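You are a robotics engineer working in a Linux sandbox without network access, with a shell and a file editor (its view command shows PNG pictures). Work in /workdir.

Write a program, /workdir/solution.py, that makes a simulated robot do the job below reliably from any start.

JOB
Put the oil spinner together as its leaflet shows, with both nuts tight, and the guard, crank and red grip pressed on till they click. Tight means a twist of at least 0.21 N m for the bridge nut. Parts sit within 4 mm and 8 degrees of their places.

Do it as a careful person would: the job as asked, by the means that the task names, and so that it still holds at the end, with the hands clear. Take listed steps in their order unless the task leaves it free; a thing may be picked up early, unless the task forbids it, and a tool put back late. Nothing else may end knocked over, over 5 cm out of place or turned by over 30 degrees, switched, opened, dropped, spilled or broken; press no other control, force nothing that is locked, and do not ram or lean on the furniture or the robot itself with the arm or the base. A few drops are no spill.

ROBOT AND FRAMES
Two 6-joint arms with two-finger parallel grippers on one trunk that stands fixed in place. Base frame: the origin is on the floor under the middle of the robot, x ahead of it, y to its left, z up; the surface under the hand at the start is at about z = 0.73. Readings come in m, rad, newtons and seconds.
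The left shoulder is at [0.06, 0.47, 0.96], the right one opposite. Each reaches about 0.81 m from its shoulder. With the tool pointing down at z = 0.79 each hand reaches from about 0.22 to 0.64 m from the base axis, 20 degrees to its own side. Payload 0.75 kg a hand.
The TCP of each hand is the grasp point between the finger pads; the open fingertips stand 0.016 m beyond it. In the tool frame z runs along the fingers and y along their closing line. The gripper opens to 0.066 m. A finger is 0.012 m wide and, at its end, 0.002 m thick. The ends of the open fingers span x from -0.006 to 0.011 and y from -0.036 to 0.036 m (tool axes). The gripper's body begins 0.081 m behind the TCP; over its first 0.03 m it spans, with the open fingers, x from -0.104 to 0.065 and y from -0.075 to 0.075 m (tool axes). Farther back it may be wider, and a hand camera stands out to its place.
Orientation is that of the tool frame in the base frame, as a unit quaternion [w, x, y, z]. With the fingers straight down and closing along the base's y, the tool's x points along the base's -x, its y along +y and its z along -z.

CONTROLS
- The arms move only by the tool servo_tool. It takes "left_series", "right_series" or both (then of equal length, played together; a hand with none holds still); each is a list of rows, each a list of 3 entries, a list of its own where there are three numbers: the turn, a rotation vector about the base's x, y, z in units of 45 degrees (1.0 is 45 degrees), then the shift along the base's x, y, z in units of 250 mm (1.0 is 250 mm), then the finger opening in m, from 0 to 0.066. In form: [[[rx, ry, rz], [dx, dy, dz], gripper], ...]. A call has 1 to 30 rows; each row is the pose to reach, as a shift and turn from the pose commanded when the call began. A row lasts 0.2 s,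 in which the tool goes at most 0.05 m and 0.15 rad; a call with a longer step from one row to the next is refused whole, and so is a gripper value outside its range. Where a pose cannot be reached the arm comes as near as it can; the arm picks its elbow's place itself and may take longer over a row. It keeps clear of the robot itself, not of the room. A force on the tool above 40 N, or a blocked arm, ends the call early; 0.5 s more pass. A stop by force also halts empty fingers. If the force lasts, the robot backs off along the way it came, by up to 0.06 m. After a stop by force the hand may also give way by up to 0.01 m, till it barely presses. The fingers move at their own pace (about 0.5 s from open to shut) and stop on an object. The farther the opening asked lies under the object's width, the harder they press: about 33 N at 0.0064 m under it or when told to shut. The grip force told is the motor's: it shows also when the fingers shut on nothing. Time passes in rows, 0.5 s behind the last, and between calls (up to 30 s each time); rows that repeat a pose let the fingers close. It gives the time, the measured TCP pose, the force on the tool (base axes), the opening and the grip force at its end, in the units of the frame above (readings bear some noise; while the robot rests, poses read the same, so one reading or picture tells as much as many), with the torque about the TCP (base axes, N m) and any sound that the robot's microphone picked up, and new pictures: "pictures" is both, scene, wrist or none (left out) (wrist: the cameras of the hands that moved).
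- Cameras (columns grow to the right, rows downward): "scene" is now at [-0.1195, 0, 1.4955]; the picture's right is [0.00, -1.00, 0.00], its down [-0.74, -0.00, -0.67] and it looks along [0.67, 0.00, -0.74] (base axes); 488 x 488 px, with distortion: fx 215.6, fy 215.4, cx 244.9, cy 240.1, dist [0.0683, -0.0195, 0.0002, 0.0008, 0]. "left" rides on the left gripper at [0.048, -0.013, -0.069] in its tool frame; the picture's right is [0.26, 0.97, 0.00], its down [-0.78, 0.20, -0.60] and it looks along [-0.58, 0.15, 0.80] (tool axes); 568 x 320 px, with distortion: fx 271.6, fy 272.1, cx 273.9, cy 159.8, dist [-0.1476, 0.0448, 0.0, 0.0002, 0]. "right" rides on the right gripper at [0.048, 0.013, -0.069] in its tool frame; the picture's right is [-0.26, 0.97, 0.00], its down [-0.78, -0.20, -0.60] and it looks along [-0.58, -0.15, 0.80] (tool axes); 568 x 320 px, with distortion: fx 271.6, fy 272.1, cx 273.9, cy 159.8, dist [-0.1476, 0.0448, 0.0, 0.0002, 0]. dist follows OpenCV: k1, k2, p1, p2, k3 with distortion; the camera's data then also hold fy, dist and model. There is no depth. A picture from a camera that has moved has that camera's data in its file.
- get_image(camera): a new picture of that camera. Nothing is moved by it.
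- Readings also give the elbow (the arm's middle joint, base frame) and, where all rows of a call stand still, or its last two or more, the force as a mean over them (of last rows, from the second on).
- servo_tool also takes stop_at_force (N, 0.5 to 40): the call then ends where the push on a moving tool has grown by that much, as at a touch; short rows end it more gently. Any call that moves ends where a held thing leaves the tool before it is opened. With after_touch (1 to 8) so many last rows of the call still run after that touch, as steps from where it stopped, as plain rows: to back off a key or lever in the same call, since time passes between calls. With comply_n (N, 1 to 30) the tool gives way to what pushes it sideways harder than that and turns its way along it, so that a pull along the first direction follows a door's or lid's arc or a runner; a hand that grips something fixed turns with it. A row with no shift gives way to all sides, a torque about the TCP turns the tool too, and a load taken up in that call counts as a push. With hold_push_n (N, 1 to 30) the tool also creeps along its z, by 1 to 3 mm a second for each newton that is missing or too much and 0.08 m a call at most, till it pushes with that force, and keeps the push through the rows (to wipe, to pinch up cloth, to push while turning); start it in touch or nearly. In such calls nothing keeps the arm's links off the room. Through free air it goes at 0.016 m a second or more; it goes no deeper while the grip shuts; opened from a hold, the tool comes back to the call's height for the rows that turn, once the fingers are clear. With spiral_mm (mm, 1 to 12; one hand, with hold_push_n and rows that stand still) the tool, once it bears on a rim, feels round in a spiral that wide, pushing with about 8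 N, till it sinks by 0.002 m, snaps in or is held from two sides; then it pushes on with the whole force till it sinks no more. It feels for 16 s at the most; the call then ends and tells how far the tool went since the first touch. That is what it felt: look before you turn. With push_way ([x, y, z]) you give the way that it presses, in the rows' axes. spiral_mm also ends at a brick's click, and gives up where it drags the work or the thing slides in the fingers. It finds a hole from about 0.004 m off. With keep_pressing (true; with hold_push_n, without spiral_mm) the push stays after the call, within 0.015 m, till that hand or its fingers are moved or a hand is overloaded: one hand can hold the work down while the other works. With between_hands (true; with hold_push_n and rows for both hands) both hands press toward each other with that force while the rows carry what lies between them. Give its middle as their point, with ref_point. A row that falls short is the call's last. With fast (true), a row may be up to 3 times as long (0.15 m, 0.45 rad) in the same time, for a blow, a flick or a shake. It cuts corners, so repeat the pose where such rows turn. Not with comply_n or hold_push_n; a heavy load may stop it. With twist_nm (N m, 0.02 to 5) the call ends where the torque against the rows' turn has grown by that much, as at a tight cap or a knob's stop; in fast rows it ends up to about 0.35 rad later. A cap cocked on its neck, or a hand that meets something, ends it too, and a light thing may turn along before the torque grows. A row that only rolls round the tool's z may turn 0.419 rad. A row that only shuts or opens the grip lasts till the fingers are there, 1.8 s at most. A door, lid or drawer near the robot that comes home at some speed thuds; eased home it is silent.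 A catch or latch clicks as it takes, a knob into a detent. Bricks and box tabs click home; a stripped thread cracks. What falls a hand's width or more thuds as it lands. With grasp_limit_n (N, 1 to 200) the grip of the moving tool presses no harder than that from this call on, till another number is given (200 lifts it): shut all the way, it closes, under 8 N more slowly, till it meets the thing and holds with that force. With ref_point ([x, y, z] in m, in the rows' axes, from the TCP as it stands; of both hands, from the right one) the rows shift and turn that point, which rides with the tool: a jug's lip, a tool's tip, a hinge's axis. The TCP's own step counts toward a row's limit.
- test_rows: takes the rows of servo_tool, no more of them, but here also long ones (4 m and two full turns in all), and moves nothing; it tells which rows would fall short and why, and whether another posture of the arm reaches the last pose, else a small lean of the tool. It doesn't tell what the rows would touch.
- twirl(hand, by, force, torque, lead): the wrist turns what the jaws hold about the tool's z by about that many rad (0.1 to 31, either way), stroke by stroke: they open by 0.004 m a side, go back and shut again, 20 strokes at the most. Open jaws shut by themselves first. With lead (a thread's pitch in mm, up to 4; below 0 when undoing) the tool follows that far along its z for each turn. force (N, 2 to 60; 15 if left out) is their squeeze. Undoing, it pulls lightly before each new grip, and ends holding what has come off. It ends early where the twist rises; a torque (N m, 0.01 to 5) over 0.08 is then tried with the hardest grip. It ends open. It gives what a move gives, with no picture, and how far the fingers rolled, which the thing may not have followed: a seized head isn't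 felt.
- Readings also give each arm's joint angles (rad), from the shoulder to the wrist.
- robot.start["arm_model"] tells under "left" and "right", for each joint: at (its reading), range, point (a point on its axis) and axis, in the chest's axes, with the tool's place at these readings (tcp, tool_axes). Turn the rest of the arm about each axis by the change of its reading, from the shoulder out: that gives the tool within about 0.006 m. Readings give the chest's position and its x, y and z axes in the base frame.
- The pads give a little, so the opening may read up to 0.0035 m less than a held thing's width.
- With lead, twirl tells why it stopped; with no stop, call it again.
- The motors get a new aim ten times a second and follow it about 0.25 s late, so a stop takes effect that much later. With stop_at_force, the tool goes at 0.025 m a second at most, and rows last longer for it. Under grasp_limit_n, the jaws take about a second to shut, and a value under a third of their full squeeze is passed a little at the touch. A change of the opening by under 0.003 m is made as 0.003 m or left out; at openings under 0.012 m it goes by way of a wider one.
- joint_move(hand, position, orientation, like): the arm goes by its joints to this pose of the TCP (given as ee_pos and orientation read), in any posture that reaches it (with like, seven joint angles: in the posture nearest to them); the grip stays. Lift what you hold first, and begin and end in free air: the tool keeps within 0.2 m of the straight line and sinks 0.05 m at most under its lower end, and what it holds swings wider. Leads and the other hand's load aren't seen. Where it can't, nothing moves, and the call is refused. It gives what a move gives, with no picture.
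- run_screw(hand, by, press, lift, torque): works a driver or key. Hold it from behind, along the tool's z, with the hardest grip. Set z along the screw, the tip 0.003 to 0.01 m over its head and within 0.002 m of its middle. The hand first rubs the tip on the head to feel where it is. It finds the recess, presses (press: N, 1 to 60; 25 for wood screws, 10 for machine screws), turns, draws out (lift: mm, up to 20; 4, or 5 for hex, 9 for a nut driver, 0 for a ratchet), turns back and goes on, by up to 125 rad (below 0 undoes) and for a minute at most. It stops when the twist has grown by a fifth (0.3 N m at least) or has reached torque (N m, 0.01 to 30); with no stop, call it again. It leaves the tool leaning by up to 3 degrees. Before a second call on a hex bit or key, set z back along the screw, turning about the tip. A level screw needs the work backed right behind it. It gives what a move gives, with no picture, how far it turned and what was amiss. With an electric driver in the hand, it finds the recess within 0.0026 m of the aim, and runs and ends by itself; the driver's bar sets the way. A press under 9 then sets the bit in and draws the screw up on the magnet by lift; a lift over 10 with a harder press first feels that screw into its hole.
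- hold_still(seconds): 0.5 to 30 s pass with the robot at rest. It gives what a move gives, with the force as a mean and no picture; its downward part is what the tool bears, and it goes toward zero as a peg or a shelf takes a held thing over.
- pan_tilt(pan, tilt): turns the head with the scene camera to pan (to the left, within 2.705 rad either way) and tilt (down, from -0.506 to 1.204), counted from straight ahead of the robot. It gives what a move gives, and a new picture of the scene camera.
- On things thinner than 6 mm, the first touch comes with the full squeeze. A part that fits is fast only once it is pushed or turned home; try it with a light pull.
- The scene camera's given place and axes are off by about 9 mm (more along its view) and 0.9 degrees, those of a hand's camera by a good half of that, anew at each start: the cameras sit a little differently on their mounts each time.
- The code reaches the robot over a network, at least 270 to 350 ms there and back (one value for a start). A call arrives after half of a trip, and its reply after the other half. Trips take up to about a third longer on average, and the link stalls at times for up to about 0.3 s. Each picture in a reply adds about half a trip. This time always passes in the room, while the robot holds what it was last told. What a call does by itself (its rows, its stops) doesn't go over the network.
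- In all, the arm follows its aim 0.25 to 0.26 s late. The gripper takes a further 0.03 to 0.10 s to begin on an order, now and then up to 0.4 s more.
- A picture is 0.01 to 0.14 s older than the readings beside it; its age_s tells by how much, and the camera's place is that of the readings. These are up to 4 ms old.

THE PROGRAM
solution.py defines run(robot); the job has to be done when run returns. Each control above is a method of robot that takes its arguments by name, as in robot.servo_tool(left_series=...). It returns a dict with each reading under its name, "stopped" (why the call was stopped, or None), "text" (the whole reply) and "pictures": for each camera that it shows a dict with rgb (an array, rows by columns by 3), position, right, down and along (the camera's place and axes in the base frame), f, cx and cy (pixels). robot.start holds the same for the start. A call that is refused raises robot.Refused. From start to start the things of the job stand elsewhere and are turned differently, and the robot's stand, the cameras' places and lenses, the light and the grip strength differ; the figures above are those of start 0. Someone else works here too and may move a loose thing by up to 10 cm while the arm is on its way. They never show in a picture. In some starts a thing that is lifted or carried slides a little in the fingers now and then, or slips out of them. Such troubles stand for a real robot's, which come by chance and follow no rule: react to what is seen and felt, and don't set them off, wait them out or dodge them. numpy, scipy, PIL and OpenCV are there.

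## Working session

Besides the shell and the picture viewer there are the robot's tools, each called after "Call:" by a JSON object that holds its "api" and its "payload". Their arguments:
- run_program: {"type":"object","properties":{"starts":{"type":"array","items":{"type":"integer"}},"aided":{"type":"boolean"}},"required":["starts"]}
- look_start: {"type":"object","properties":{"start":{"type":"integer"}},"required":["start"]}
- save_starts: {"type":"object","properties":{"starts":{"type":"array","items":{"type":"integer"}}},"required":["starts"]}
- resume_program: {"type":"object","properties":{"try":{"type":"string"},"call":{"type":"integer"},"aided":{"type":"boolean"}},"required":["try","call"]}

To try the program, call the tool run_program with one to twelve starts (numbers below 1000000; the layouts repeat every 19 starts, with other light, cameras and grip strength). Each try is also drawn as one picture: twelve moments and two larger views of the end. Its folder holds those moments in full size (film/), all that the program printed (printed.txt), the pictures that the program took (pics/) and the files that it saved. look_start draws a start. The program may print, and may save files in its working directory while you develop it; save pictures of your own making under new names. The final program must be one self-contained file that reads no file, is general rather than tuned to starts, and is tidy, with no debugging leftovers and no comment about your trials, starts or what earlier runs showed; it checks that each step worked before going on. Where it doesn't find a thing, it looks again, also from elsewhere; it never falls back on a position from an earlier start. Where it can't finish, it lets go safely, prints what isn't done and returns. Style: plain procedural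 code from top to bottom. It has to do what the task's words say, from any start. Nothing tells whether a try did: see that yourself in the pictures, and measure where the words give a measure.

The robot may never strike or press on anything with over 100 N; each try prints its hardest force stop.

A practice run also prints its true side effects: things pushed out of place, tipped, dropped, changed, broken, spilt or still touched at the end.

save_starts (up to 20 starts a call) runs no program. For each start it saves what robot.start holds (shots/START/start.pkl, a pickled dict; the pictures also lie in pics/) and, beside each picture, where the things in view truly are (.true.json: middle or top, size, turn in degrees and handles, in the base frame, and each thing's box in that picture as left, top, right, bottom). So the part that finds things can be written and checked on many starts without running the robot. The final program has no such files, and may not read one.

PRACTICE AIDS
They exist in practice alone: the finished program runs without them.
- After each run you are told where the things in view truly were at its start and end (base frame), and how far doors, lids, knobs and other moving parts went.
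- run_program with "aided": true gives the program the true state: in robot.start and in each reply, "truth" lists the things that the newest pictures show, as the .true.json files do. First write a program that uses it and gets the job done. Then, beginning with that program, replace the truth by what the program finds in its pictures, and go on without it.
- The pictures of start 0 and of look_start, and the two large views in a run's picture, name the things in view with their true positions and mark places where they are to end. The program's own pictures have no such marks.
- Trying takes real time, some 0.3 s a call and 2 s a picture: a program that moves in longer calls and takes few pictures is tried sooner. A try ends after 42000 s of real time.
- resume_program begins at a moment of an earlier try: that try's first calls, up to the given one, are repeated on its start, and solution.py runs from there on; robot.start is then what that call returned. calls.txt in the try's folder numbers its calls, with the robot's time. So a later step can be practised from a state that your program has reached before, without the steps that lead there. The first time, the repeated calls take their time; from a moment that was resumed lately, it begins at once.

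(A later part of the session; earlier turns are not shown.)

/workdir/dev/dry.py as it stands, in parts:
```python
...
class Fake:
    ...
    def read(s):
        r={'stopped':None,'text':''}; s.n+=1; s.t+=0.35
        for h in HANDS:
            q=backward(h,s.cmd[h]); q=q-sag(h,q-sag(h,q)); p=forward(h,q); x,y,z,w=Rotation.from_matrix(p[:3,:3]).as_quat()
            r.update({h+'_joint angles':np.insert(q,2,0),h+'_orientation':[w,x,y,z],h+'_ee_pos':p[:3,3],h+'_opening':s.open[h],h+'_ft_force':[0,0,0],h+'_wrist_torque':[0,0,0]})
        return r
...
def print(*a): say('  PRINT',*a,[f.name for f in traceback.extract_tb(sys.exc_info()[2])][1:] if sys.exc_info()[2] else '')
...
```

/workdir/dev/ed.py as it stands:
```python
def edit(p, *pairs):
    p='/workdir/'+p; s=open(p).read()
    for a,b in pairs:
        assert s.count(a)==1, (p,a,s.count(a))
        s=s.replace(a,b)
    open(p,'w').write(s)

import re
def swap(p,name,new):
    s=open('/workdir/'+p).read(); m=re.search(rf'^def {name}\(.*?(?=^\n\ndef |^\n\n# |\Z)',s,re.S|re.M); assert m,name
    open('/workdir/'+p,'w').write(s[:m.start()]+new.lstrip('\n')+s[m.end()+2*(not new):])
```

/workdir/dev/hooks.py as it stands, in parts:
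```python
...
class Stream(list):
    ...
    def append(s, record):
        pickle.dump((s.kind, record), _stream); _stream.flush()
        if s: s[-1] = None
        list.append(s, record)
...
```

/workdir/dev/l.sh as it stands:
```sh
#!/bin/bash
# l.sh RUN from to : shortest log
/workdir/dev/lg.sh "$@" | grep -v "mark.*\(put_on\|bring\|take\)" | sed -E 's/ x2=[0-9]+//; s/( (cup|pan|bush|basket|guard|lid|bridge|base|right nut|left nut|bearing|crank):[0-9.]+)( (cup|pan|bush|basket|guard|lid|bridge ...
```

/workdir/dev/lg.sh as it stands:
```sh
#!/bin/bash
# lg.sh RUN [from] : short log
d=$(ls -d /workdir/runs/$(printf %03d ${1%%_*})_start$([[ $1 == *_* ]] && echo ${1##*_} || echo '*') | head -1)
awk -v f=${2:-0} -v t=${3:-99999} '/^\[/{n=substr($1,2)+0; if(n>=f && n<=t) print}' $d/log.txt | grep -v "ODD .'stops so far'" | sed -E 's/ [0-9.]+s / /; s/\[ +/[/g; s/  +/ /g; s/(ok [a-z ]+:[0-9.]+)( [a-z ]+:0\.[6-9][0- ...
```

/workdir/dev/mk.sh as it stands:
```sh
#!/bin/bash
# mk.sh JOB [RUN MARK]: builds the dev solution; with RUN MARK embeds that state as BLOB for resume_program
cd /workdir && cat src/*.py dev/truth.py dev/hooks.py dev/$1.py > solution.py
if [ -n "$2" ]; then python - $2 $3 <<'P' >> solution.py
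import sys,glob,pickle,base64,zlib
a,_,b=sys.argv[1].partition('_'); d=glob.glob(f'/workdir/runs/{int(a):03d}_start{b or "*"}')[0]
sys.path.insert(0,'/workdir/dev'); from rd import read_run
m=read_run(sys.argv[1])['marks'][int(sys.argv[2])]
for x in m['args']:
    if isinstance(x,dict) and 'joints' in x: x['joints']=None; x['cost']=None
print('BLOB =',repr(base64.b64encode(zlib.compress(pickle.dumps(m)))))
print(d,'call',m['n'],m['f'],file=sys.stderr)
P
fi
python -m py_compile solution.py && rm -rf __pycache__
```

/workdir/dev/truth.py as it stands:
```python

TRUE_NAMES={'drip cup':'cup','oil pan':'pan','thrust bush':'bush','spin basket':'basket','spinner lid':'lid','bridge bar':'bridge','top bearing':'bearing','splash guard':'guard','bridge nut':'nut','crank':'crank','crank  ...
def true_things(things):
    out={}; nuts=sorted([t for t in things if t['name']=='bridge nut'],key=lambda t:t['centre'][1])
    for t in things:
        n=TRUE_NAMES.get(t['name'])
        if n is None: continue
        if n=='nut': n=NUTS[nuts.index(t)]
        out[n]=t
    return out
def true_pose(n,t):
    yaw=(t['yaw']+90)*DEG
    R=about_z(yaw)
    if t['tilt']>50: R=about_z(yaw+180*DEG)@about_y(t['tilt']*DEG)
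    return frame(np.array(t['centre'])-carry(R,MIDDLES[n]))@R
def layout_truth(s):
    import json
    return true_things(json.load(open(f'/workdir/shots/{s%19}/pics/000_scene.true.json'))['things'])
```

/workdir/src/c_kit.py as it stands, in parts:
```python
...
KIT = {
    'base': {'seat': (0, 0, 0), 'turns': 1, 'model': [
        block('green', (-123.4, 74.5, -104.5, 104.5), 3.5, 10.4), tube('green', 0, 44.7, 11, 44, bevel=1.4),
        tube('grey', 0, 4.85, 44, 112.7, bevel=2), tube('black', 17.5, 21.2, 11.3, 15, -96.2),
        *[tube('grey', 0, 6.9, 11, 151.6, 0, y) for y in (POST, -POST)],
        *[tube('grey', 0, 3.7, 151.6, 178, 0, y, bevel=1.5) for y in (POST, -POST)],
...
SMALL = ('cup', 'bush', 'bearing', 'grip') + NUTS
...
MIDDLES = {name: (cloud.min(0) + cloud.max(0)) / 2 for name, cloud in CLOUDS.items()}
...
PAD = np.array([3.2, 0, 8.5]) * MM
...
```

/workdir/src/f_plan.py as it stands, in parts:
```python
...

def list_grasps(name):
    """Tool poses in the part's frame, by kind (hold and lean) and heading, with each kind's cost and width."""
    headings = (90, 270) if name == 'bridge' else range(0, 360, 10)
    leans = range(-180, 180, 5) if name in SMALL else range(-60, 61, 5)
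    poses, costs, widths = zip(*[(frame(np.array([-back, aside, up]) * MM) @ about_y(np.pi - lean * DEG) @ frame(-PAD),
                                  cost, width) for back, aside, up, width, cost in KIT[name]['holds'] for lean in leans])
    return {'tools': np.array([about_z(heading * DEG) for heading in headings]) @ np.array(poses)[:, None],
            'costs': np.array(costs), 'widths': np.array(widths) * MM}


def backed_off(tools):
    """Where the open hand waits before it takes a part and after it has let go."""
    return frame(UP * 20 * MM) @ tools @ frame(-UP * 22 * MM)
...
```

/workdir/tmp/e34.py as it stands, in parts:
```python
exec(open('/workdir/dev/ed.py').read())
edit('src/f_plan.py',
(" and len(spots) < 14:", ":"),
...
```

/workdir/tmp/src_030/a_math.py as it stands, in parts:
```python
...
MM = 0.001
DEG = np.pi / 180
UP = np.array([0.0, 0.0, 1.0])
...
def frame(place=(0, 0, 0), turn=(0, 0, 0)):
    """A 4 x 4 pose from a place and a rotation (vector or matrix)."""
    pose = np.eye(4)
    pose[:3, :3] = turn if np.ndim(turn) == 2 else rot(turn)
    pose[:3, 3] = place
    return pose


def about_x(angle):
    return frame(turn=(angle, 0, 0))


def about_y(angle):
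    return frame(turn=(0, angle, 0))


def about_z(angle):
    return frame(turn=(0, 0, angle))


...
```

```bash
cd /workdir && grep -rn "def layout_truth" -A18 dev/*.py | head -40; dev/l.sh 27_8 0 400 | grep -i grip | head -30; ls runs/027_start8 runs/010_start8
```

```text
dev/truth.py:16:def layout_truth(s):
dev/truth.py-17-    import json
dev/truth.py-18-    return true_things(json.load(open(f'/workdir/shots/{s%19}/pics/000_scene.true.json'))['things'])
runs/010_start8:
calls.txt
film
film.png
log.pkl
pics
printed.txt
solution.py

runs/027_start8:
calls.txt
dev.pkl
film
film.png
log.txt
pics
printed.txt
solution.py
```

```bash
cd /workdir && grep -i "grip" runs/027_start8/log.txt | cut -c1-220 | head -20; python - <<'EOF'
import json
for s in range(19):
    th=json.load(open(f'/workdir/shots/{s}/pics/000_scene.true.json'))['things']
    g=[t for t in th if 'grip' in t['name']]
    b=[t for t in th if 'base' in t['name']]
    print(s,[(t['name'],t['centre'],t.get('yaw'),t.get('tilt')) for t in g],b[0]['centre'])
EOF
```

```text
0 [('crank grip', [0.517, -0.344, 0.749], 26.0, 83)] [0.409, 0.02, 0.827]
1 [('crank grip', [0.417, -0.403, 0.741], -169.0, 85)] [0.459, 0.07, 0.827]
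2 [('crank grip', [0.586, -0.299, 0.749], 144.0, 85)] [0.559, 0.02, 0.827]
3 [('crank grip', [0.497, -0.293, 0.749], -139.0, 85)] [0.409, 0.12, 0.827]
4 [('crank grip', [0.528, -0.52, 0.741], 57.0, 85)] [0.458, -0.03, 0.827]
5 [('crank grip', [0.349, -0.453, 0.749], -114.0, 85)] [0.409, -0.03, 0.827]
6 [('crank grip', [0.645, -0.258, 0.741], -15.0, 85)] [0.509, 0.07, 0.827]
7 [('crank grip', [0.634, -0.274, 0.749], -90.0, 85)] [0.559, 0.12, 0.827]
8 [('crank grip', [0.751, -0.392, 0.741], -10.0, 85)] [0.559, 0.02, 0.827]
9 [('crank grip', [0.538, -0.231, 0.749], -104.0, 85)] [0.509, 0.07, 0.827]
10 [('crank grip', [0.623, -0.408, 0.748], 93.0, 90)] [0.559, 0.02, 0.827]
11 [('crank grip', [0.566, -0.295, 0.749], 176.0, 86)] [0.459, 0.07, 0.827]
12 [('crank grip', [0.639, -0.403, 0.749], -72.0, 83)] [0.559, 0.02, 0.827]
13 [('crank grip', [0.636, -0.338, 0.749], 131.0, 85)] [0.559, 0.02, 0.827]
14 [('crank grip', [0.474, -0.311, 0.749], -22.0, 85)] [0.459, 0.07, 0.827]
15 [('crank grip', [0.485, -0.554, 0.741], -89.0, 85)] [0.509, -0.03, 0.827]
16 [('crank grip', [0.521, -0.388, 0.749], -113.0, 85)] [0.459, 0.02, 0.827]
17 [('crank grip', [0.508, -0.337, 0.749], 162.0, 85)] [0.509, 0.07, 0.827]
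18 [('crank grip', [0.656, -0.411, 0.749], 142.0, 85)] [0.558, -0.03, 0.827]
```

```bash
cd /workdir && wc -l runs/027_start8/log.txt; head -30 runs/027_start8/log.txt | cut -c1-200; cat runs/027_start8/printed.txt | tail -5 | cut -c1-300; cat dev/hooks.py | head -80
```

```text
55 runs/027_start8/log.txt
[3] obs0 spot base 6.9s [572.  30.] [600.  30.] [628.  30.] [548.  38.]
[15] obs1 l ok base:0.82 x2=2 0.2s base@table [559.7  18.7 828.8] tilt 0.0 yaw 0.3 | err [ 0.7 -1.3  1.8] T0 Y0
[15] obs2 l ok base:0.84 x2=0 0.1s base@table [559.5  17.8 828.8] tilt 0.0 yaw -0.1 | err [ 0.5 -2.2  1.8] T0 Y0
[15] obs3 l ok base:0.83 x2=0 0.1s base@table [559.5  18.5 828.8] tilt 0.0 yaw 0.0 | err [ 0.5 -1.5  1.8] T0 Y0
[15] obs4 l ok base:0.83 x2=1 0.1s base@table [559.1  19.2 828.8] tilt 0.0 yaw 0.3 | err [ 0.1 -0.8  1.8] T0 Y0
[15] obs5 l ok base:0.85 x2=0 0.2s base@table [559.   18.9 828.8] tilt 0.0 yaw 0.2 | err [ 0.  -1.1  1.8] T0 Y0
[15] obs6 l ok base:0.87 x2=0 0.3s base@table [558.7  18.8 828.8] tilt 0.0 yaw 0.2 | err [-0.3 -1.2  1.8] T0 Y0
[35] obs7 r ok base:0.77 x2=1 0.2s base@table [561.4  22.7 828.8] tilt 0.0 yaw 0.5 | err [2.4 2.7 1.8] T0 Y0
[35] obs8 r ok base:0.79 x2=2 0.1s base@table [561.6  23.4 828.8] tilt 0.0 yaw 0.5 | err [2.6 3.4 1.8] T0 Y0
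[35] obs9 r ok base:0.77 x2=0 0.1s base@table [561.7  23.7 828.8] tilt 0.0 yaw 0.5 | err [2.7 3.7 1.8] T0 Y0
[35] obs10 r ok base:0.71 x2=2 0.1s base@table [561.1  23.4 828.8] tilt 0.0 yaw 0.4 | err [2.1 3.4 1.8] T0 Y0
[35] obs11 r ok base:0.72 x2=0 0.2s base@table [561.   23.3 828.8] tilt 0.0 yaw 0.4 | err [2.  3.3 1.8] T0 Y0
[35] obs12 r ok base:0.77 x2=0 0.1s base@table [560.9  23.4 828.8] tilt 0.0 yaw 0.4 | err [1.9 3.4 1.8] T0 Y0
[43] obs13 spot lid 3.0s [ 600. -226.] [592. 250.] [ 620. -210.] [ 608. -250.]
[47] obs14 recognise 0.83 0.3s lid@table [ 601.5 -227.   750. ] tilt 0.0 | err [4.5 4.  0. ] T0 Y88
[47] obs15 r ok lid:0.82 x2=0 0.1s lid@table [ 601.5 -227.1  750. ] tilt 0.0 | err [ 4.5  3.9 -0. ] T0 Y88
[47] obs16 r ok lid:0.82 x2=0 0.1s lid@table [ 601.6 -227.1  750. ] tilt 0.1 | err [4.6 3.9 0. ] T0 Y88
[47] obs17 spot basket 2.1s [ 424. -182.] [408. 238.] [772.  -6.] [720. -26.]
[51] obs18 recognise 0.71 0.3s basket@table [ 422.  -182.7  797. ] tilt 0.0 | err [4.  2.3 0. ] T0 Y0
[57] obs19 recognise 0.45 0.3s basket@table [414.9 245.1 797. ] tilt 0.0 | err [ -3.1 430.1   0. ] T0 Y0
[59] PRINT ^^^^^^^^^^^^^^^^^^^^^^^^^^^^
  File "solution.py", line 1108, in travel
    expect(route, f'the {hand} hand has no free way')
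    ~~~~~~^^^^^^^^^^^^^^^^^^^^^^^^^^^^^^^^^^^^^^^^^^^
  File "solution.py", line 88, in expect
    raise RuntimeError(complaint)
RuntimeError: the right hand has no free way

[59] Traceback (most recent call last):
  File "solution.py", line 1891, in dev_run
    ~~~~~~^^^^^^^^^^^^^^^^^^^^^^^^^^^^^^^^^^^^^^^^^^^
  File "solution.py", line 88, in expect
    raise RuntimeError(complaint)
RuntimeError: the right hand has no free way



# ================================================================ dev hooks
import pickle, time, os, traceback, copy
np.set_printoptions(precision=1, suppress=True, linewidth=220)
_stream = open('dev.pkl', 'wb')
class Stream(list):
    def __init__(s, kind): s.kind = kind
    def append(s, record):
        pickle.dump((s.kind, record), _stream); _stream.flush()
        if s: s[-1] = None
        list.append(s, record)
DEV = {**{k: Stream(k) for k in ('calls', 'views', 'obs', 'marks')}, 'truth': {}, 'n': 0, 't0': time.time(), 'tag': '', 'log': open('log.txt', 'w')}

def note(*a):
    print(f"[{DEV['n']}]", *a, file=DEV['log'], flush=True)

class Spy:
    def __init__(s, robot): s.r = robot; s.start = robot.start; s.Refused = robot.Refused
    def __getattr__(s, k):
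        def call(**kw):
            r = getattr(s.r, k)(**kw); DEV['n'] += 1
            if r.get('truth'):
                DEV['things'] = r['truth']['things'] if isinstance(r['truth'], dict) else r['truth']
                for t in DEV['things']:
                    if t['name'] in TRUE_NAMES and t['name'] != 'bridge nut':
                        n = TRUE_NAMES[t['name']]; old = DEV['truth'].get(n); DEV['truth'][n] = t
                        if old and THINGS.get(n, {}).get('on') not in HANDS and np.linalg.norm(np.subtract(old['centre'], t['centre'])) > 0.0035: note('MOVED', n, old['centre'], t['centre'], 'tilt', t['tilt'])
            odd = {a: b for a, b in r.items() if not a.startswith(('left_', 'right_')) and 'allow a turn' not in a and a not in ('text', 't', 'pictures', 'truth', 'taken', 'chest position', 'chest axes', 'head pan, tilt', 'stops so far') and b}
            if odd: note('ODD', str(odd)[:170]); trace('ODD', str(odd)[:100])
            DEV['calls'].append(dict(n=DEV['n'], k=k, tag=[f.name for f in traceback.extract_stack()[-7:-1]], r={a: b for a, b in r.items() if a not in ('pictures', 'text')}, aim={h: ARMS[h].get('aim') for h in ARMS}))
            return r
        return call

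def pack(view):
    if 'id' not in view:
        view['id'] = len(DEV['views'])
        DEV['views'].append({**{k: view[k] for k in ('focal', 'centre', 'dist', 'hand', 'arms', 'pose', 'id') if k in view}, 'n': DEV['n'], 'things': DEV.get('things'),
                             'png': cv2.imencode('.png', view['image'].astype(np.uint8))[1]})
    return view['id']

def snapshot():
    return dict(copy.deepcopy(dict(arms=ARMS, things=THINGS, cov=COVARIANCE)), room={k: copy.copy(v) for k, v in ROOM.items() if k not in ('robot', 'survey')})

def versus(name):
    if name not in THINGS: return ''
    m = middle_of(name); t = DEV['truth'].get(name)
    if name in NUTS: t = min([t for t in DEV.get('things', []) if t['name'] == 'bridge nut'], key=lambda t: np.linalg.norm(t['centre'] - m), default=None)
    p = pose_of(name); s = f"{name}@{THINGS[name]['on']} {m * 1000} tilt {np.arccos(np.clip(p[2, 2], -1, 1)) / DEG:.1f}"
    if KIT[name]['turns']: s += f" yaw {bearing_of(p[:3, 0]) / DEG:.1f}"
    if t: s += f" | err {(m - t['centre']) * 1000} T{t['tilt']} Y{wrapped((t['yaw'] + 90) * DEG) / DEG:.0f}"
    return s

def hook(f):
    g = globals()[f.__name__[2:]]
    globals()[f.__name__[2:]] = lambda *a, **k: f(g, *a, **k)

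@hook
def h_hand_view(g, hand):
    v = g(hand); pack(v); return v
@hook
def h_scene_view(g):
    v = g(); pack(v); return v
@hook
def h_weigh(g, *a, **k):
    r = g(*a, **k); DEV.setdefault('trial', r); return r
@hook
def h_adopt(g, trial):
    DEV['jumped'] = trial is not DEV['trial']; DEV['trial'] = trial; g(trial)
@hook
def h_observe(g, views, names, *a, **k):
    DEV.pop('trial', None); DEV['jumped'] = False; before = snapshot(); t = time.time(); ok = g(views, names, *a, **k); tr = DEV['trial']
    DEV['obs'].append(dict(f='observe', views=[pack(v) for v in views], names=list(names), a=a, k=k, before=before, after=snapshot(), change=tr['change'], ok=ok))
    note(f"obs{len(DEV['obs']) - 1}", ''.join(v['hand'][0] for v in views), 'ok' if ok else 'FAIL', f"{names[0]}:{tr['edges']:.2f}" + ' JUMP' * DEV['jumped'], f"x2={tr['surprise']:.0f} {time.time() - t:.1f}s", versus(names[0]))
    return ok
@hook
def h_recognise(g, name, views, guess):
    before = snapshot(); t = time.time(); s = g(name, views, guess)
    DEV['obs'].append(dict(f='recognise', views=[pack(v) for v in views], names=[name], guess=guess, before=before, after=snapshot(), ok=True))
    note(f"obs{len(DEV['obs']) - 1} recognise {s:.2f} {time.time() - t:.1f}s", versus(name)); return s
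```

```bash
cd /workdir && cat > tmp/e1.py <<'EOF'
exec(open('/workdir/dev/ed.py').read())
swap('src/f_plan.py','list_grasps','''def list_grasps(name):
    """Tool poses in the part's frame, by kind (hold and lean) and heading, with each kind's cost and width."""
    headings = (90, 270) if name == 'bridge' else range(0, 360, 10)
    leans = range(-180, 180, 5) if name in SMALL else range(-60, 61, 5)
    kinds = [(frame(np.array([-back, aside, up]) * MM) @ about_y(np.pi - lean * DEG), cost, width)
             for back, aside, up, width, cost in KIT[name]['holds'] for lean in leans]
    if 'lying' in KIT[name]:  # on its side it can also be taken from end to end
        kinds.append((frame(MIDDLES[name]) @ about_x(np.pi / 2), 2, KIT[name]['top'][0]))
    poses, costs, widths = zip(*kinds)
    return {'tools': np.array([about_z(heading * DEG) for heading in headings]) @ np.array(poses)[:, None] @ frame(-PAD),
            'costs': np.array(costs), 'widths': np.array(widths) * MM}
''')
EOF
python tmp/e1.py; export OMP_NUM_THREADS=1; (python dev/dry.py 8 2 13 4 | grep -v "far view" > tmp/o1.txt &  python dev/dry.py 6 18 15 12 | grep -v "far view" > tmp/o2.txt; wait); cat tmp/o1.txt tmp/o2.txt
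```

```text
layout 8 [583.  20.]
  PRINT grip: no hand has room to take the grip; looking again ['plan_move', 'plan_move', 'expect']
  PRINT grip: no hand has room to take the grip; looking again ['plan_move', 'plan_move', 'expect']
  PRINT grip: no hand has room to take the grip; looking again ['plan_move', 'plan_move', 'expect']
  PRINT grip: no hand has room to take the grip; looking again ['plan_move', 'plan_move', 'expect']
  PRINT grip: no hand has room to take the grip; looking again ['plan_move', 'plan_move', 'expect']
  PRINT grip: no hand has room to take the grip; looking again ['plan_move', 'plan_move', 'expect']
  PRINT grip: no hand has room to take the grip; looking again ['plan_move', 'plan_move', 'expect']
  PRINT giving up: the grip does not go home ['install']
  PRINT not done: cup, pan, bush, basket, guard, lid, bridge, right nut, left nut, bearing, crank, grip 
  swings [] sim 484s calls 108 cpu 46s mem 121
layout 2 [583.  20.]
  grip 6s R h0,26 [az54 t5 b0.88 g5/30] [az0 t5 b1.85 g5/22] via0 [ 372. -300.]
  grip 5s R h0,26 [az180 t35 b1.19 g2/13] [az-30 t50 b1.27 g18/18] via1 [ 618. -310.]
  left nut 2s R h0,11 [az1 t10 b1.68 g3/30] [az50 t10 b0.89 g3/30] via1 [398.   0.]
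  crank 5s R h0,13 [az-39 t0 b1.27 g6/30] [az70 t0 b1.29 g6/30] via1 [ 508. -297.]
  grip 0s R h0,26 [az-30 t60 b1.30 g18/11] [az40 t60 b0.48 g14/23] seat
  PRINT the spinner is put together 
  swings ['x-23l65', 'x-27l65', 90.0, 97.5, 'bl1.5l45', 'br1.9l50', 'cl1.3l45', 'cr1.8l50', 'gl2.4l55', 'gr3.4l60'] sim 1777s calls 689 cpu 47s mem 195
layout 13 [583.  20.]
  grip 6s R h0,26 [az41 t15 b0.83 g4/30] [az-60 t15 b1.53 g4/22] via0 [ 450. -276.]
  grip 5s R h0,26 [az120 t30 b1.38 g2/13] [az-30 t55 b1.34 g18/15] via1 [ 618. -330.]
  left nut 2s R h0,11 [az23 t0 b1.82 g4/30] [az50 t0 b1.07 g4/30] via1 [398. -80.]
  bearing 22s L h0,11 [az-131 t40 b1.20 g2/19] [az60 t40 b1.90 g8/30] via-0 [403. 371.]
  grip 0s R h0,26 [az60 t60 b1.33 g18/11] [az40 t60 b0.48 g14/23] seat
  PRINT the spinner is put together 
  swings ['x-23l65', 'x-27l65', 90.0, 97.5, 'bl1.6l45', 'br1.9l50', 'cl1.3l45', 'cr1.8l50', 'gl2.4l55', 'gr3.4l60'] sim 1769s calls 685 cpu 62s mem 207
layout 4 [482. -30.]
  grip 8s R h0,8 [az-33 t45 b1.92 g1/11] [az120 t45 b0.88 g2/19] via0 [ 526. -414.]
  grip 5s R h0,26 [az-60 t35 b1.54 g2/14] [az-80 t50 b1.25 g18/12] via1 [ 517. -400.]
  PRINT the spinner is put together 
  swings ['x-14l65', 'x-14l65', 180.0, 135.0, 'bl0.9l35', 'br0.4l25', 'cl0.8l35', 'cr0.4l25', 'gl1.4l45', 'gr0.8l35'] sim 1679s calls 646 cpu 46s mem 207
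layout 6 [533.  70.]
  grip 8s R h0,17 [az-24 t30 b0.87 g1/17] [az90 t5 b0.87 g2/27] via0 [368. -16.]
  grip 7s L h0,26 [az-90 t35 b1.40 g2/21] [az-100 t50 b1.23 g16/15] via1 [498. 450.]
  left nut 2s R h0,11 [az37 t5 b1.83 g4/30] [az60 t5 b0.97 g4/30] via1 [348.   0.]
  PRINT the spinner is put together 
  swings ['x-23l65', 'x-14l65', 97.5, 180.0, 'bl0.4l25', 'br2.1l50', 'cl0.6l30', 'cr1.9l50', 'gl1.0l40', 'gr3.2l60'] sim 1711s calls 670 cpu 44s mem 162
layout 18 [582. -30.]
  grip 6s R h0,26 [az52 t20 b0.81 g4/16] [az-90 t20 b1.84 g4/16] via0 [ 397. -384.]
  grip 6s R h0,26 [az90 t45 b1.89 g2/14] [az50 t40 b1.28 g17/30] via1 [ 627. -410.]
  bearing 21s L h0,11 [az-64 t40 b1.24 g2/19] [az-90 t40 b0.94 g8/24] via-0 [397. -70.]
  PRINT the spinner is put together 
  swings ['x-27l65', 'x-23l65', 112.5, 90.0, 'bl2.3l55', 'br1.3l40', 'cl2.1l55', 'cr1.3l45', 'gl4.3l60', 'gr2.1l55'] sim 1723s calls 661 cpu 72s mem 203
layout 15 [533. -30.]
  grip 5s R h0,26 [az1 t40 b2.11 g4/20] [az80 t45 b1.20 g17/30] via1 [ 578. -390.]
  bearing 24s L h0,11 [az-131 t40 b1.25 g2/19] [az-90 t40 b1.14 g8/24] via-0 [348. -70.]
  PRINT the spinner is put together 
  swings ['x-27l65', 'x-23l65', 135.0, 105.0, 'bl1.5l45', 'br0.8l30', 'cl1.3l45', 'cr0.8l35', 'gl2.1l55', 'gr1.3l45'] sim 1690s calls 645 cpu 59s mem 206
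layout 12 [583.  20.]
  grip 5s R h0,26 [az18 t33 b1.38 g4/20] [az10 t50 b1.26 g18/16] via1 [418.   0.]
  left nut 2s R h0,11 [az20 t0 b1.43 g4/24] [az50 t0 b1.02 g4/30] via1 [398. -70.]
  grip 0s L h0,26 [az-10 t55 b1.28 g18/27] [az-40 t55 b0.61 g14/28] seat
  PRINT the spinner is put together 
  swings ['x-23l65', 'x-27l65', 90.0, 97.5, 'bl1.5l45', 'br1.9l50', 'cl1.3l45', 'cr1.8l50', 'gl2.4l55', 'gr3.4l60'] sim 1665s calls 639 cpu 35s mem 206
```

```bash
cd /workdir && cat > tmp/e1.py <<'EOF'
exec(open('/workdir/dev/ed.py').read())
edit('src/f_plan.py',("kinds.append((frame(MIDDLES[name]) @ about_x(np.pi / 2), 2, KIT[name]['top'][0]))","kinds.append((frame(MIDDLES[name]) @ about_x(np.pi / 2) @ frame(-UP * 2.5 * MM), 2, KIT[name]['top'][0]))"))
EOF
python tmp/e1.py; export OMP_NUM_THREADS=1; (python dev/dry.py 8 0 1 3 5 7 | grep -v "far view" > tmp/o1.txt &  python dev/dry.py 9 10 11 14 16 17 | grep -v "far view" > tmp/o2.txt; wait); cat tmp/o1.txt tmp/o2.txt
```

```text
layout 8 [583.  20.]
  grip 5s R h3,17 [az-16 t40 b0.67 g3/10] [az120 t5 b1.92 g5/30] via0 [ 387. -374.]
  grip 5s R h0,26 [az-60 t45 b1.91 g2/11] [az50 t40 b1.28 g17/30] via1 [ 628. -350.]
  left nut 1s R h0,11 [az12 t10 b1.54 g3/30] [az50 t10 b0.89 g3/30] via1 [398.   0.]
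  grip 0s R h0,26 [az-30 t60 b1.35 g18/11] [az40 t60 b0.48 g14/23] seat
  PRINT the spinner is put together 
  swings ['x-23l65', 'x-27l65', 90.0, 97.5, 'bl1.5l45', 'br1.9l50', 'cl1.3l45', 'cr1.8l50', 'gl2.4l55', 'gr3.4l60'] sim 1727s calls 666 cpu 40s mem 157
layout 0 [433.  20.]
  grip 5s R h0,26 [az116 t38 b1.06 g4/27] [az170 t45 b1.11 g18/29] via1 [ 398. -320.]
  PRINT the spinner is put together 
  swings ['x-14l65', 'x-14l65', 180.0, 180.0, 'bl0.2l15', 'br0.5l25', 'cl0.3l20', 'cr0.5l25', 'gl0.6l30', 'gr0.9l35'] sim 1623s calls 639 cpu 36s mem 157
layout 1 [483.  70.]
  grip 5s R h0,26 [az-79 t40 b1.71 g4/10] [az120 t45 b1.23 g13/12] via1 [408. -90.]
  left nut 2s R h0,11 [az40 t0 b2.00 g4/30] [az60 t0 b1.00 g4/30] via1 [298.   0.]
  PRINT the spinner is put together 
  swings ['x-23l65', 'x-14l65', 112.5, 180.0, 'bl0.3l15', 'br1.6l40', 'cl0.3l20', 'cr1.3l45', 'gl0.6l30', 'gr2.1l55'] sim 1649s calls 649 cpu 34s mem 157
layout 3 [433. 120.]
  grip 5s R h0,26 [az-49 t40 b1.47 g3/12] [az130 t45 b1.16 g12/12] via1 [348. -30.]
  left nut 2s R h0,11 [az-128 t5 b1.91 g4/30] [az-140 t5 b1.02 g4/15] via1 [248.   0.]
  PRINT the spinner is put together 
  swings ['x-23l65', 'x-14l65', 165.0, 180.0, 'bl0.1l10', 'br1.7l45', 'cl0.1l10', 'cr1.5l45', 'gl0.1l15', 'gr2.2l55'] sim 1676s calls 668 cpu 36s mem 159
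layout 5 [433. -30.]
  grip 6s R h0,26 [az156 t5 b2.09 g5/30] [az120 t5 b1.59 g5/30] via0 [ 477. -394.]
  grip 6s R h0,26 [az-60 t35 b1.69 g2/16] [az-90 t50 b1.27 g18/16] via1 [ 468. -380.]
  PRINT the spinner is put together 
  swings ['x-14l65', 'x-14l65', 180.0, 180.0, 'bl0.5l25', 'br0.3l15', 'cl0.6l30', 'cr0.3l20', 'gl1.0l40', 'gr0.6l30'] sim 1652s calls 654 cpu 42s mem 159
layout 7 [583. 120.]
  grip 4s R h0,26 [az0 t35 b1.26 g3/20] [az30 t50 b0.98 g14/16] via1 [428.  90.]
  lid 0s R h0,21 [az37 t30 b0.73 g12/30] [az80 t30 b1.35 g12/30] via1 [458. -90.]
  left nut 2s R h0,11 [az33 t10 b1.62 g3/30] [az50 t10 b0.89 g3/30] via1 [398.   0.]
  crank 5s R h0,13 [az20 t0 b1.12 g6/30] [az120 t0 b0.93 g6/30] via1 [409. -59.]
  PRINT the spinner is put together 
  swings ['x-23l65', 'x-14l65', 60.0, 142.5, 'bl0.6l30', 'brinf', 'cl0.6l30', 'crinf', 'gl1.2l40', 'grinf'] sim 1779s calls 703 cpu 37s mem 189
layout 9 [533.  70.]
  grip 7s R h0,26 [az-14 t40 b1.52 g3/16] [az130 t45 b0.92 g10/12] via1 [428. -80.]
  left nut 2s R h0,11 [az33 t5 b1.63 g4/27] [az60 t5 b0.97 g4/30] via1 [348.   0.]
  PRINT the spinner is put together 
  swings ['x-23l65', 'x-14l65', 97.5, 180.0, 'bl0.4l25', 'br2.2l50', 'cl0.6l30', 'cr1.9l50', 'gl1.0l40', 'gr3.2l60'] sim 1645s calls 648 cpu 36s mem 159
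layout 10 [583.  20.]
  grip 5s R h0,26 [az3 t5 b0.78 g3/30] [az150 t10 b1.31 g5/13] via0 [ 393. -128.]
  grip 5s L h0,26 [az-30 t45 b0.88 g2/23] [az-120 t40 b1.12 g18/30] via1 [498. 340.]
  left nut 2s R h0,11 [az30 t0 b1.78 g4/30] [az50 t0 b1.07 g4/30] via1 [398. -80.]
  grip 0s L h0,26 [az70 t55 b1.28 g18/19] [az-40 t55 b0.61 g14/28] seat
  PRINT the spinner is put together 
  swings ['x-23l65', 'x-27l65', 90.0, 97.5, 'bl1.6l45', 'br2.2l50', 'cl1.3l45', 'cr1.8l50', 'gl2.4l55', 'gr3.4l60'] sim 1727s calls 666 cpu 41s mem 159
layout 11 [483.  70.]
  grip 5s R h0,26 [az-94 t21 b0.59 g4/14] [az90 t65 b1.65 g18/10] via1 [ 458. -290.]
  left nut 3s R h0,11 [az36 t0 b2.05 g4/30] [az60 t0 b1.00 g4/30] via1 [298.   0.]
  PRINT the spinner is put together 
  swings ['x-23l65', 'x-14l65', 112.5, 180.0, 'bl0.2l15', 'br1.5l45', 'cl0.3l20', 'cr1.3l45', 'gl0.6l30', 'gr2.1l55'] sim 1643s calls 646 cpu 35s mem 159
layout 14 [483.  70.]
  grip 5s R h0,26 [az68 t40 b1.85 g4/16] [az130 t45 b1.10 g12/12] via1 [398. -80.]
  left nut 3s R h0,11 [az36 t0 b1.63 g4/30] [az60 t0 b1.00 g4/30] via1 [298.   0.]
  PRINT the spinner is put together 
  swings ['x-23l65', 'x-14l65', 112.5, 180.0, 'bl0.2l15', 'br1.5l45', 'cl0.3l20', 'cr1.3l45', 'gl0.6l30', 'gr2.1l55'] sim 1647s calls 645 cpu 36s mem 162
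layout 16 [483.  20.]
  grip 5s R h0,26 [az-23 t35 b1.82 g3/12] [az70 t50 b1.71 g18/16] via1 [ 508. -330.]
  PRINT the spinner is put together 
  swings ['x-14l65', 'x-14l65', 142.5, 180.0, 'bl0.4l25', 'br0.9l30', 'cl0.5l25', 'cr0.8l35', 'gl1.0l40', 'gr1.3l45'] sim 1643s calls 639 cpu 35s mem 162
layout 17 [533.  70.]
  grip 4s R h0,26 [az-108 t30 b0.87 g4/17] [az110 t55 b1.23 g9/9] via1 [438. -90.]
  left nut 2s R h0,11 [az21 t5 b1.49 g4/30] [az60 t5 b0.97 g4/30] via1 [348.   0.]
  PRINT the spinner is put together 
  swings ['x-23l65', 'x-14l65', 97.5, 180.0, 'bl0.6l25', 'br2.1l50', 'cl0.6l30', 'cr1.9l50', 'gl1.0l40', 'gr3.2l60'] sim 1663s calls 650 cpu 32s mem 162
```

```bash
cd /workdir && dev/mk.sh j_full && python -c "import ast;ast.parse(open('solution.py').read())" && cat dev/j_full.py && sed -n 80,200p dev/hooks.py && rm -rf tmp/src_031 && cp -r src tmp/src_031; df -h /workdir | tail -1; du -sh runs
```

```text
_run = run
def run(robot):
    dev_run(robot, _run)
    note(f"obs{len(DEV['obs']) - 1} recognise {s:.2f} {time.time() - t:.1f}s", versus(name)); return s
@hook
def h_spot(g, name, views, *a):
    before = snapshot(); t = time.time(); r = g(name, views, *a)
    DEV['obs'].append(dict(f='spot', a=a, views=[pack(v) for v in views], names=[name], before=before, after=before, ok=True))
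    note(f"obs{len(DEV['obs']) - 1} spot {name} {time.time() - t:.1f}s", *[f'{s:.2f}{carry(p, MIDDLES[name])[:2] * 1000}' for s, p in r]); return r

_print = print
def print(*a, **k):
    if 'file' not in k:
        import sys
        note('PRINT', *a)
        if sys.exc_info()[0] not in (None, RuntimeError): note('BUG', traceback.format_exc())
    _print(*a, **k)
class Enough(Exception): pass
def dev_run(robot, job):
    try:
        job(Spy(robot))
    except Exception:
        print(traceback.format_exc()[-300:]); note(traceback.format_exc())
    finally:
        import resource
        note(f"real {time.time() - DEV['t0']:.0f}s from {time.strftime('%X', time.gmtime(DEV['t0']))} cpu {time.process_time():.0f}s mem {resource.getrusage(0).ru_maxrss // 1000}")

def short(v): return '[' + ' '.join(f'{x:.1f}' for x in v) + ']'
def trace(*a): print(f"[{DEV['n']}]", *a, file=DEV.setdefault('trace', open('trace.txt', 'a')), flush=True)
@hook
def h_steer(g, hand, pose, *a, **k):
    before = tool_pose(hand); g(hand, pose, *a, **k); arm = ARMS[hand]
    n = holding(hand); pt = THINGS[n]['pose'][:3, 3] if n else PAD
    m, t = miss(hand, pose, pt)
    trace(hand[0], traceback.extract_stack()[-3].name, 'want', short((carry(pose, pt) - carry(before, pt)) * 1000), 'miss', short(m * 1000), f'{t / DEG:.1f}d z={(carry(tool_pose(hand), pt)[2] - BOARD) * 1000:.1f}', 'F', short(arm['force']), f'push {a[0]} ' + tru(n or ROOM['part'] or 'grip') if a and a[0] else '')
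def traced(fname):
    g = globals()[fname]
    def f(hand, *a, **k):
        before = tool_pose(hand); r = g(hand, *a, **k); arm = ARMS[hand]
        trace(hand[0], fname.upper(), 'moved', short(miss(hand, before, PAD)[0] * 1000), f"open {arm['opening'] * 1000:.1f}", 'F', short(arm['force']), 'T', np.round(arm['torque'] * 100), 'lag', np.round((arm['aim'] - arm['joints'] - sag(hand, arm['joints'])) * 1000).astype(int))
        return r
    globals()[fname] = f
for fname in ('ease', 'set_grip'): traced(fname)
@hook
def h_plan_move(g, name, *a):
    t = time.time(); r = g(name, *a)
    if r:
        txt = ''
        for st in r[:2]:
            tool = st['tool']
            txt += f" | strain {strain(st['postures']).max():.1f} az {bearing_of(tool[:3, 2] - tool[:3, 0]) / DEG:.0f} slant {np.arccos(min(1, -tool[2, 2])) / DEG:.0f} at {short(st['pose'][:3, 3] * 1000)}"
        note('PLAN', name, r[0]['hand'], 'seat' if r[1]['seat'] else 'spot', txt, f'{time.time() - t:.1f}s')
    return r
def logged(fname):
    g = globals()[fname]
    def f(*a, **k):
        DEV.setdefault('marks', []).append(dict(n=DEV['n'], f=fname, args=copy.deepcopy([{x: y for x, y in v.items() if x != 'cloud'} if isinstance(v, dict) else v for v in (a[:1] if fname == 'inspect' else a)]), state=snapshot()))
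        who = a[0]['name'] if a and isinstance(a[0], dict) else a[0] if a else ''
        note(f"mark{len(DEV['marks']) - 1} >>", fname, who); trace('>>', fname, who)
        r = g(*a, **k)
        if np.ndim(r) == 0 and r is not None and r is not True and r is not np.True_: note('<<', fname, r if not isinstance(r, float) else f'{r * 1000:.1f}')
        return r
    globals()[fname] = f
for fname in ('install', 'take', 'put_down', 'bring_over', 'slide_on', 'let_go', 'put_on', 'press_home', 'screw_down', 'press_guard', 'press_top', 'inspect', 'recover'):
    if fname in globals(): logged(fname)

@hook
def h_swing_to(g, stand, swing, last, push=0, **k):
    hand = stand['hand']; r = g(stand, swing, last, push, **k); arm = ARMS[hand]; t = [x for x in DEV.get('things', []) if x['name'] == 'bridge nut']
    t = min(t, key=lambda x: np.linalg.norm(x['centre'] - tool_pose(hand)[:3, 3])) if t else {}
    trace(f"{'TWIST' if push else 'IDLE'} {r:.2f} k{last}/{len(swing)} h{height_of(stand['name']):.1f} miss {short(miss(hand, pose_of(stand['name']), PAD * 0)[0] * 1000 + tool_pose(hand)[:3, :3] @ PAD * 1000)} open {arm['opening'] * 1000:.1f} T {np.round(arm['torque'] * 100)} roll {arm['torque'] @ tool_pose(hand)[:3, 2] * 100:.0f} nut {t.get('centre')} {t.get('yaw')} " + tru('base'))
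    return r
def resume_state(robot, blob):
    import base64, zlib
    m = pickle.loads(zlib.decompress(base64.b64decode(blob))); s = m['state']
    ARMS.update(s['arms']); THINGS.update(s['things']); COVARIANCE[:] = s['cov']; ROOM.update(s['room']); ROOM['robot'] = robot
    ROOM.setdefault('fast', set()); [(a.setdefault('at work', None), a.setdefault('width', np.inf)) for a in ARMS.values()]
    for a in ARMS.values(): a['aim'] = a['aim'] - a.pop('bias', 0)
    old = {h: ARMS[h]['joints'] for h in HANDS}; take_readings(robot.start); DEV['n'] = m['n']
    for name in PARTS: GRASPS[name] = list_grasps(name)
    note('resumed; joints differ by', [np.round((ARMS[h]['joints'] - old[h]) * 1000) for h in HANDS])
    return m['args']

def tru(*names):
    return ' '.join(f"{n}{[int(round(v * 1000)) for v in DEV['truth'][n]['centre']]}T{DEV['truth'][n]['tilt']}" for n in names if n in DEV['truth'])
def end_mark():
    DEV.setdefault('marks', []).append(dict(n=DEV['n'], f='end', args=[], state=snapshot())); note(f"mark{len(DEV['marks']) - 1} end")
/dev/vda        252G  6.6G   75G   9% /
5.2G	runs
```

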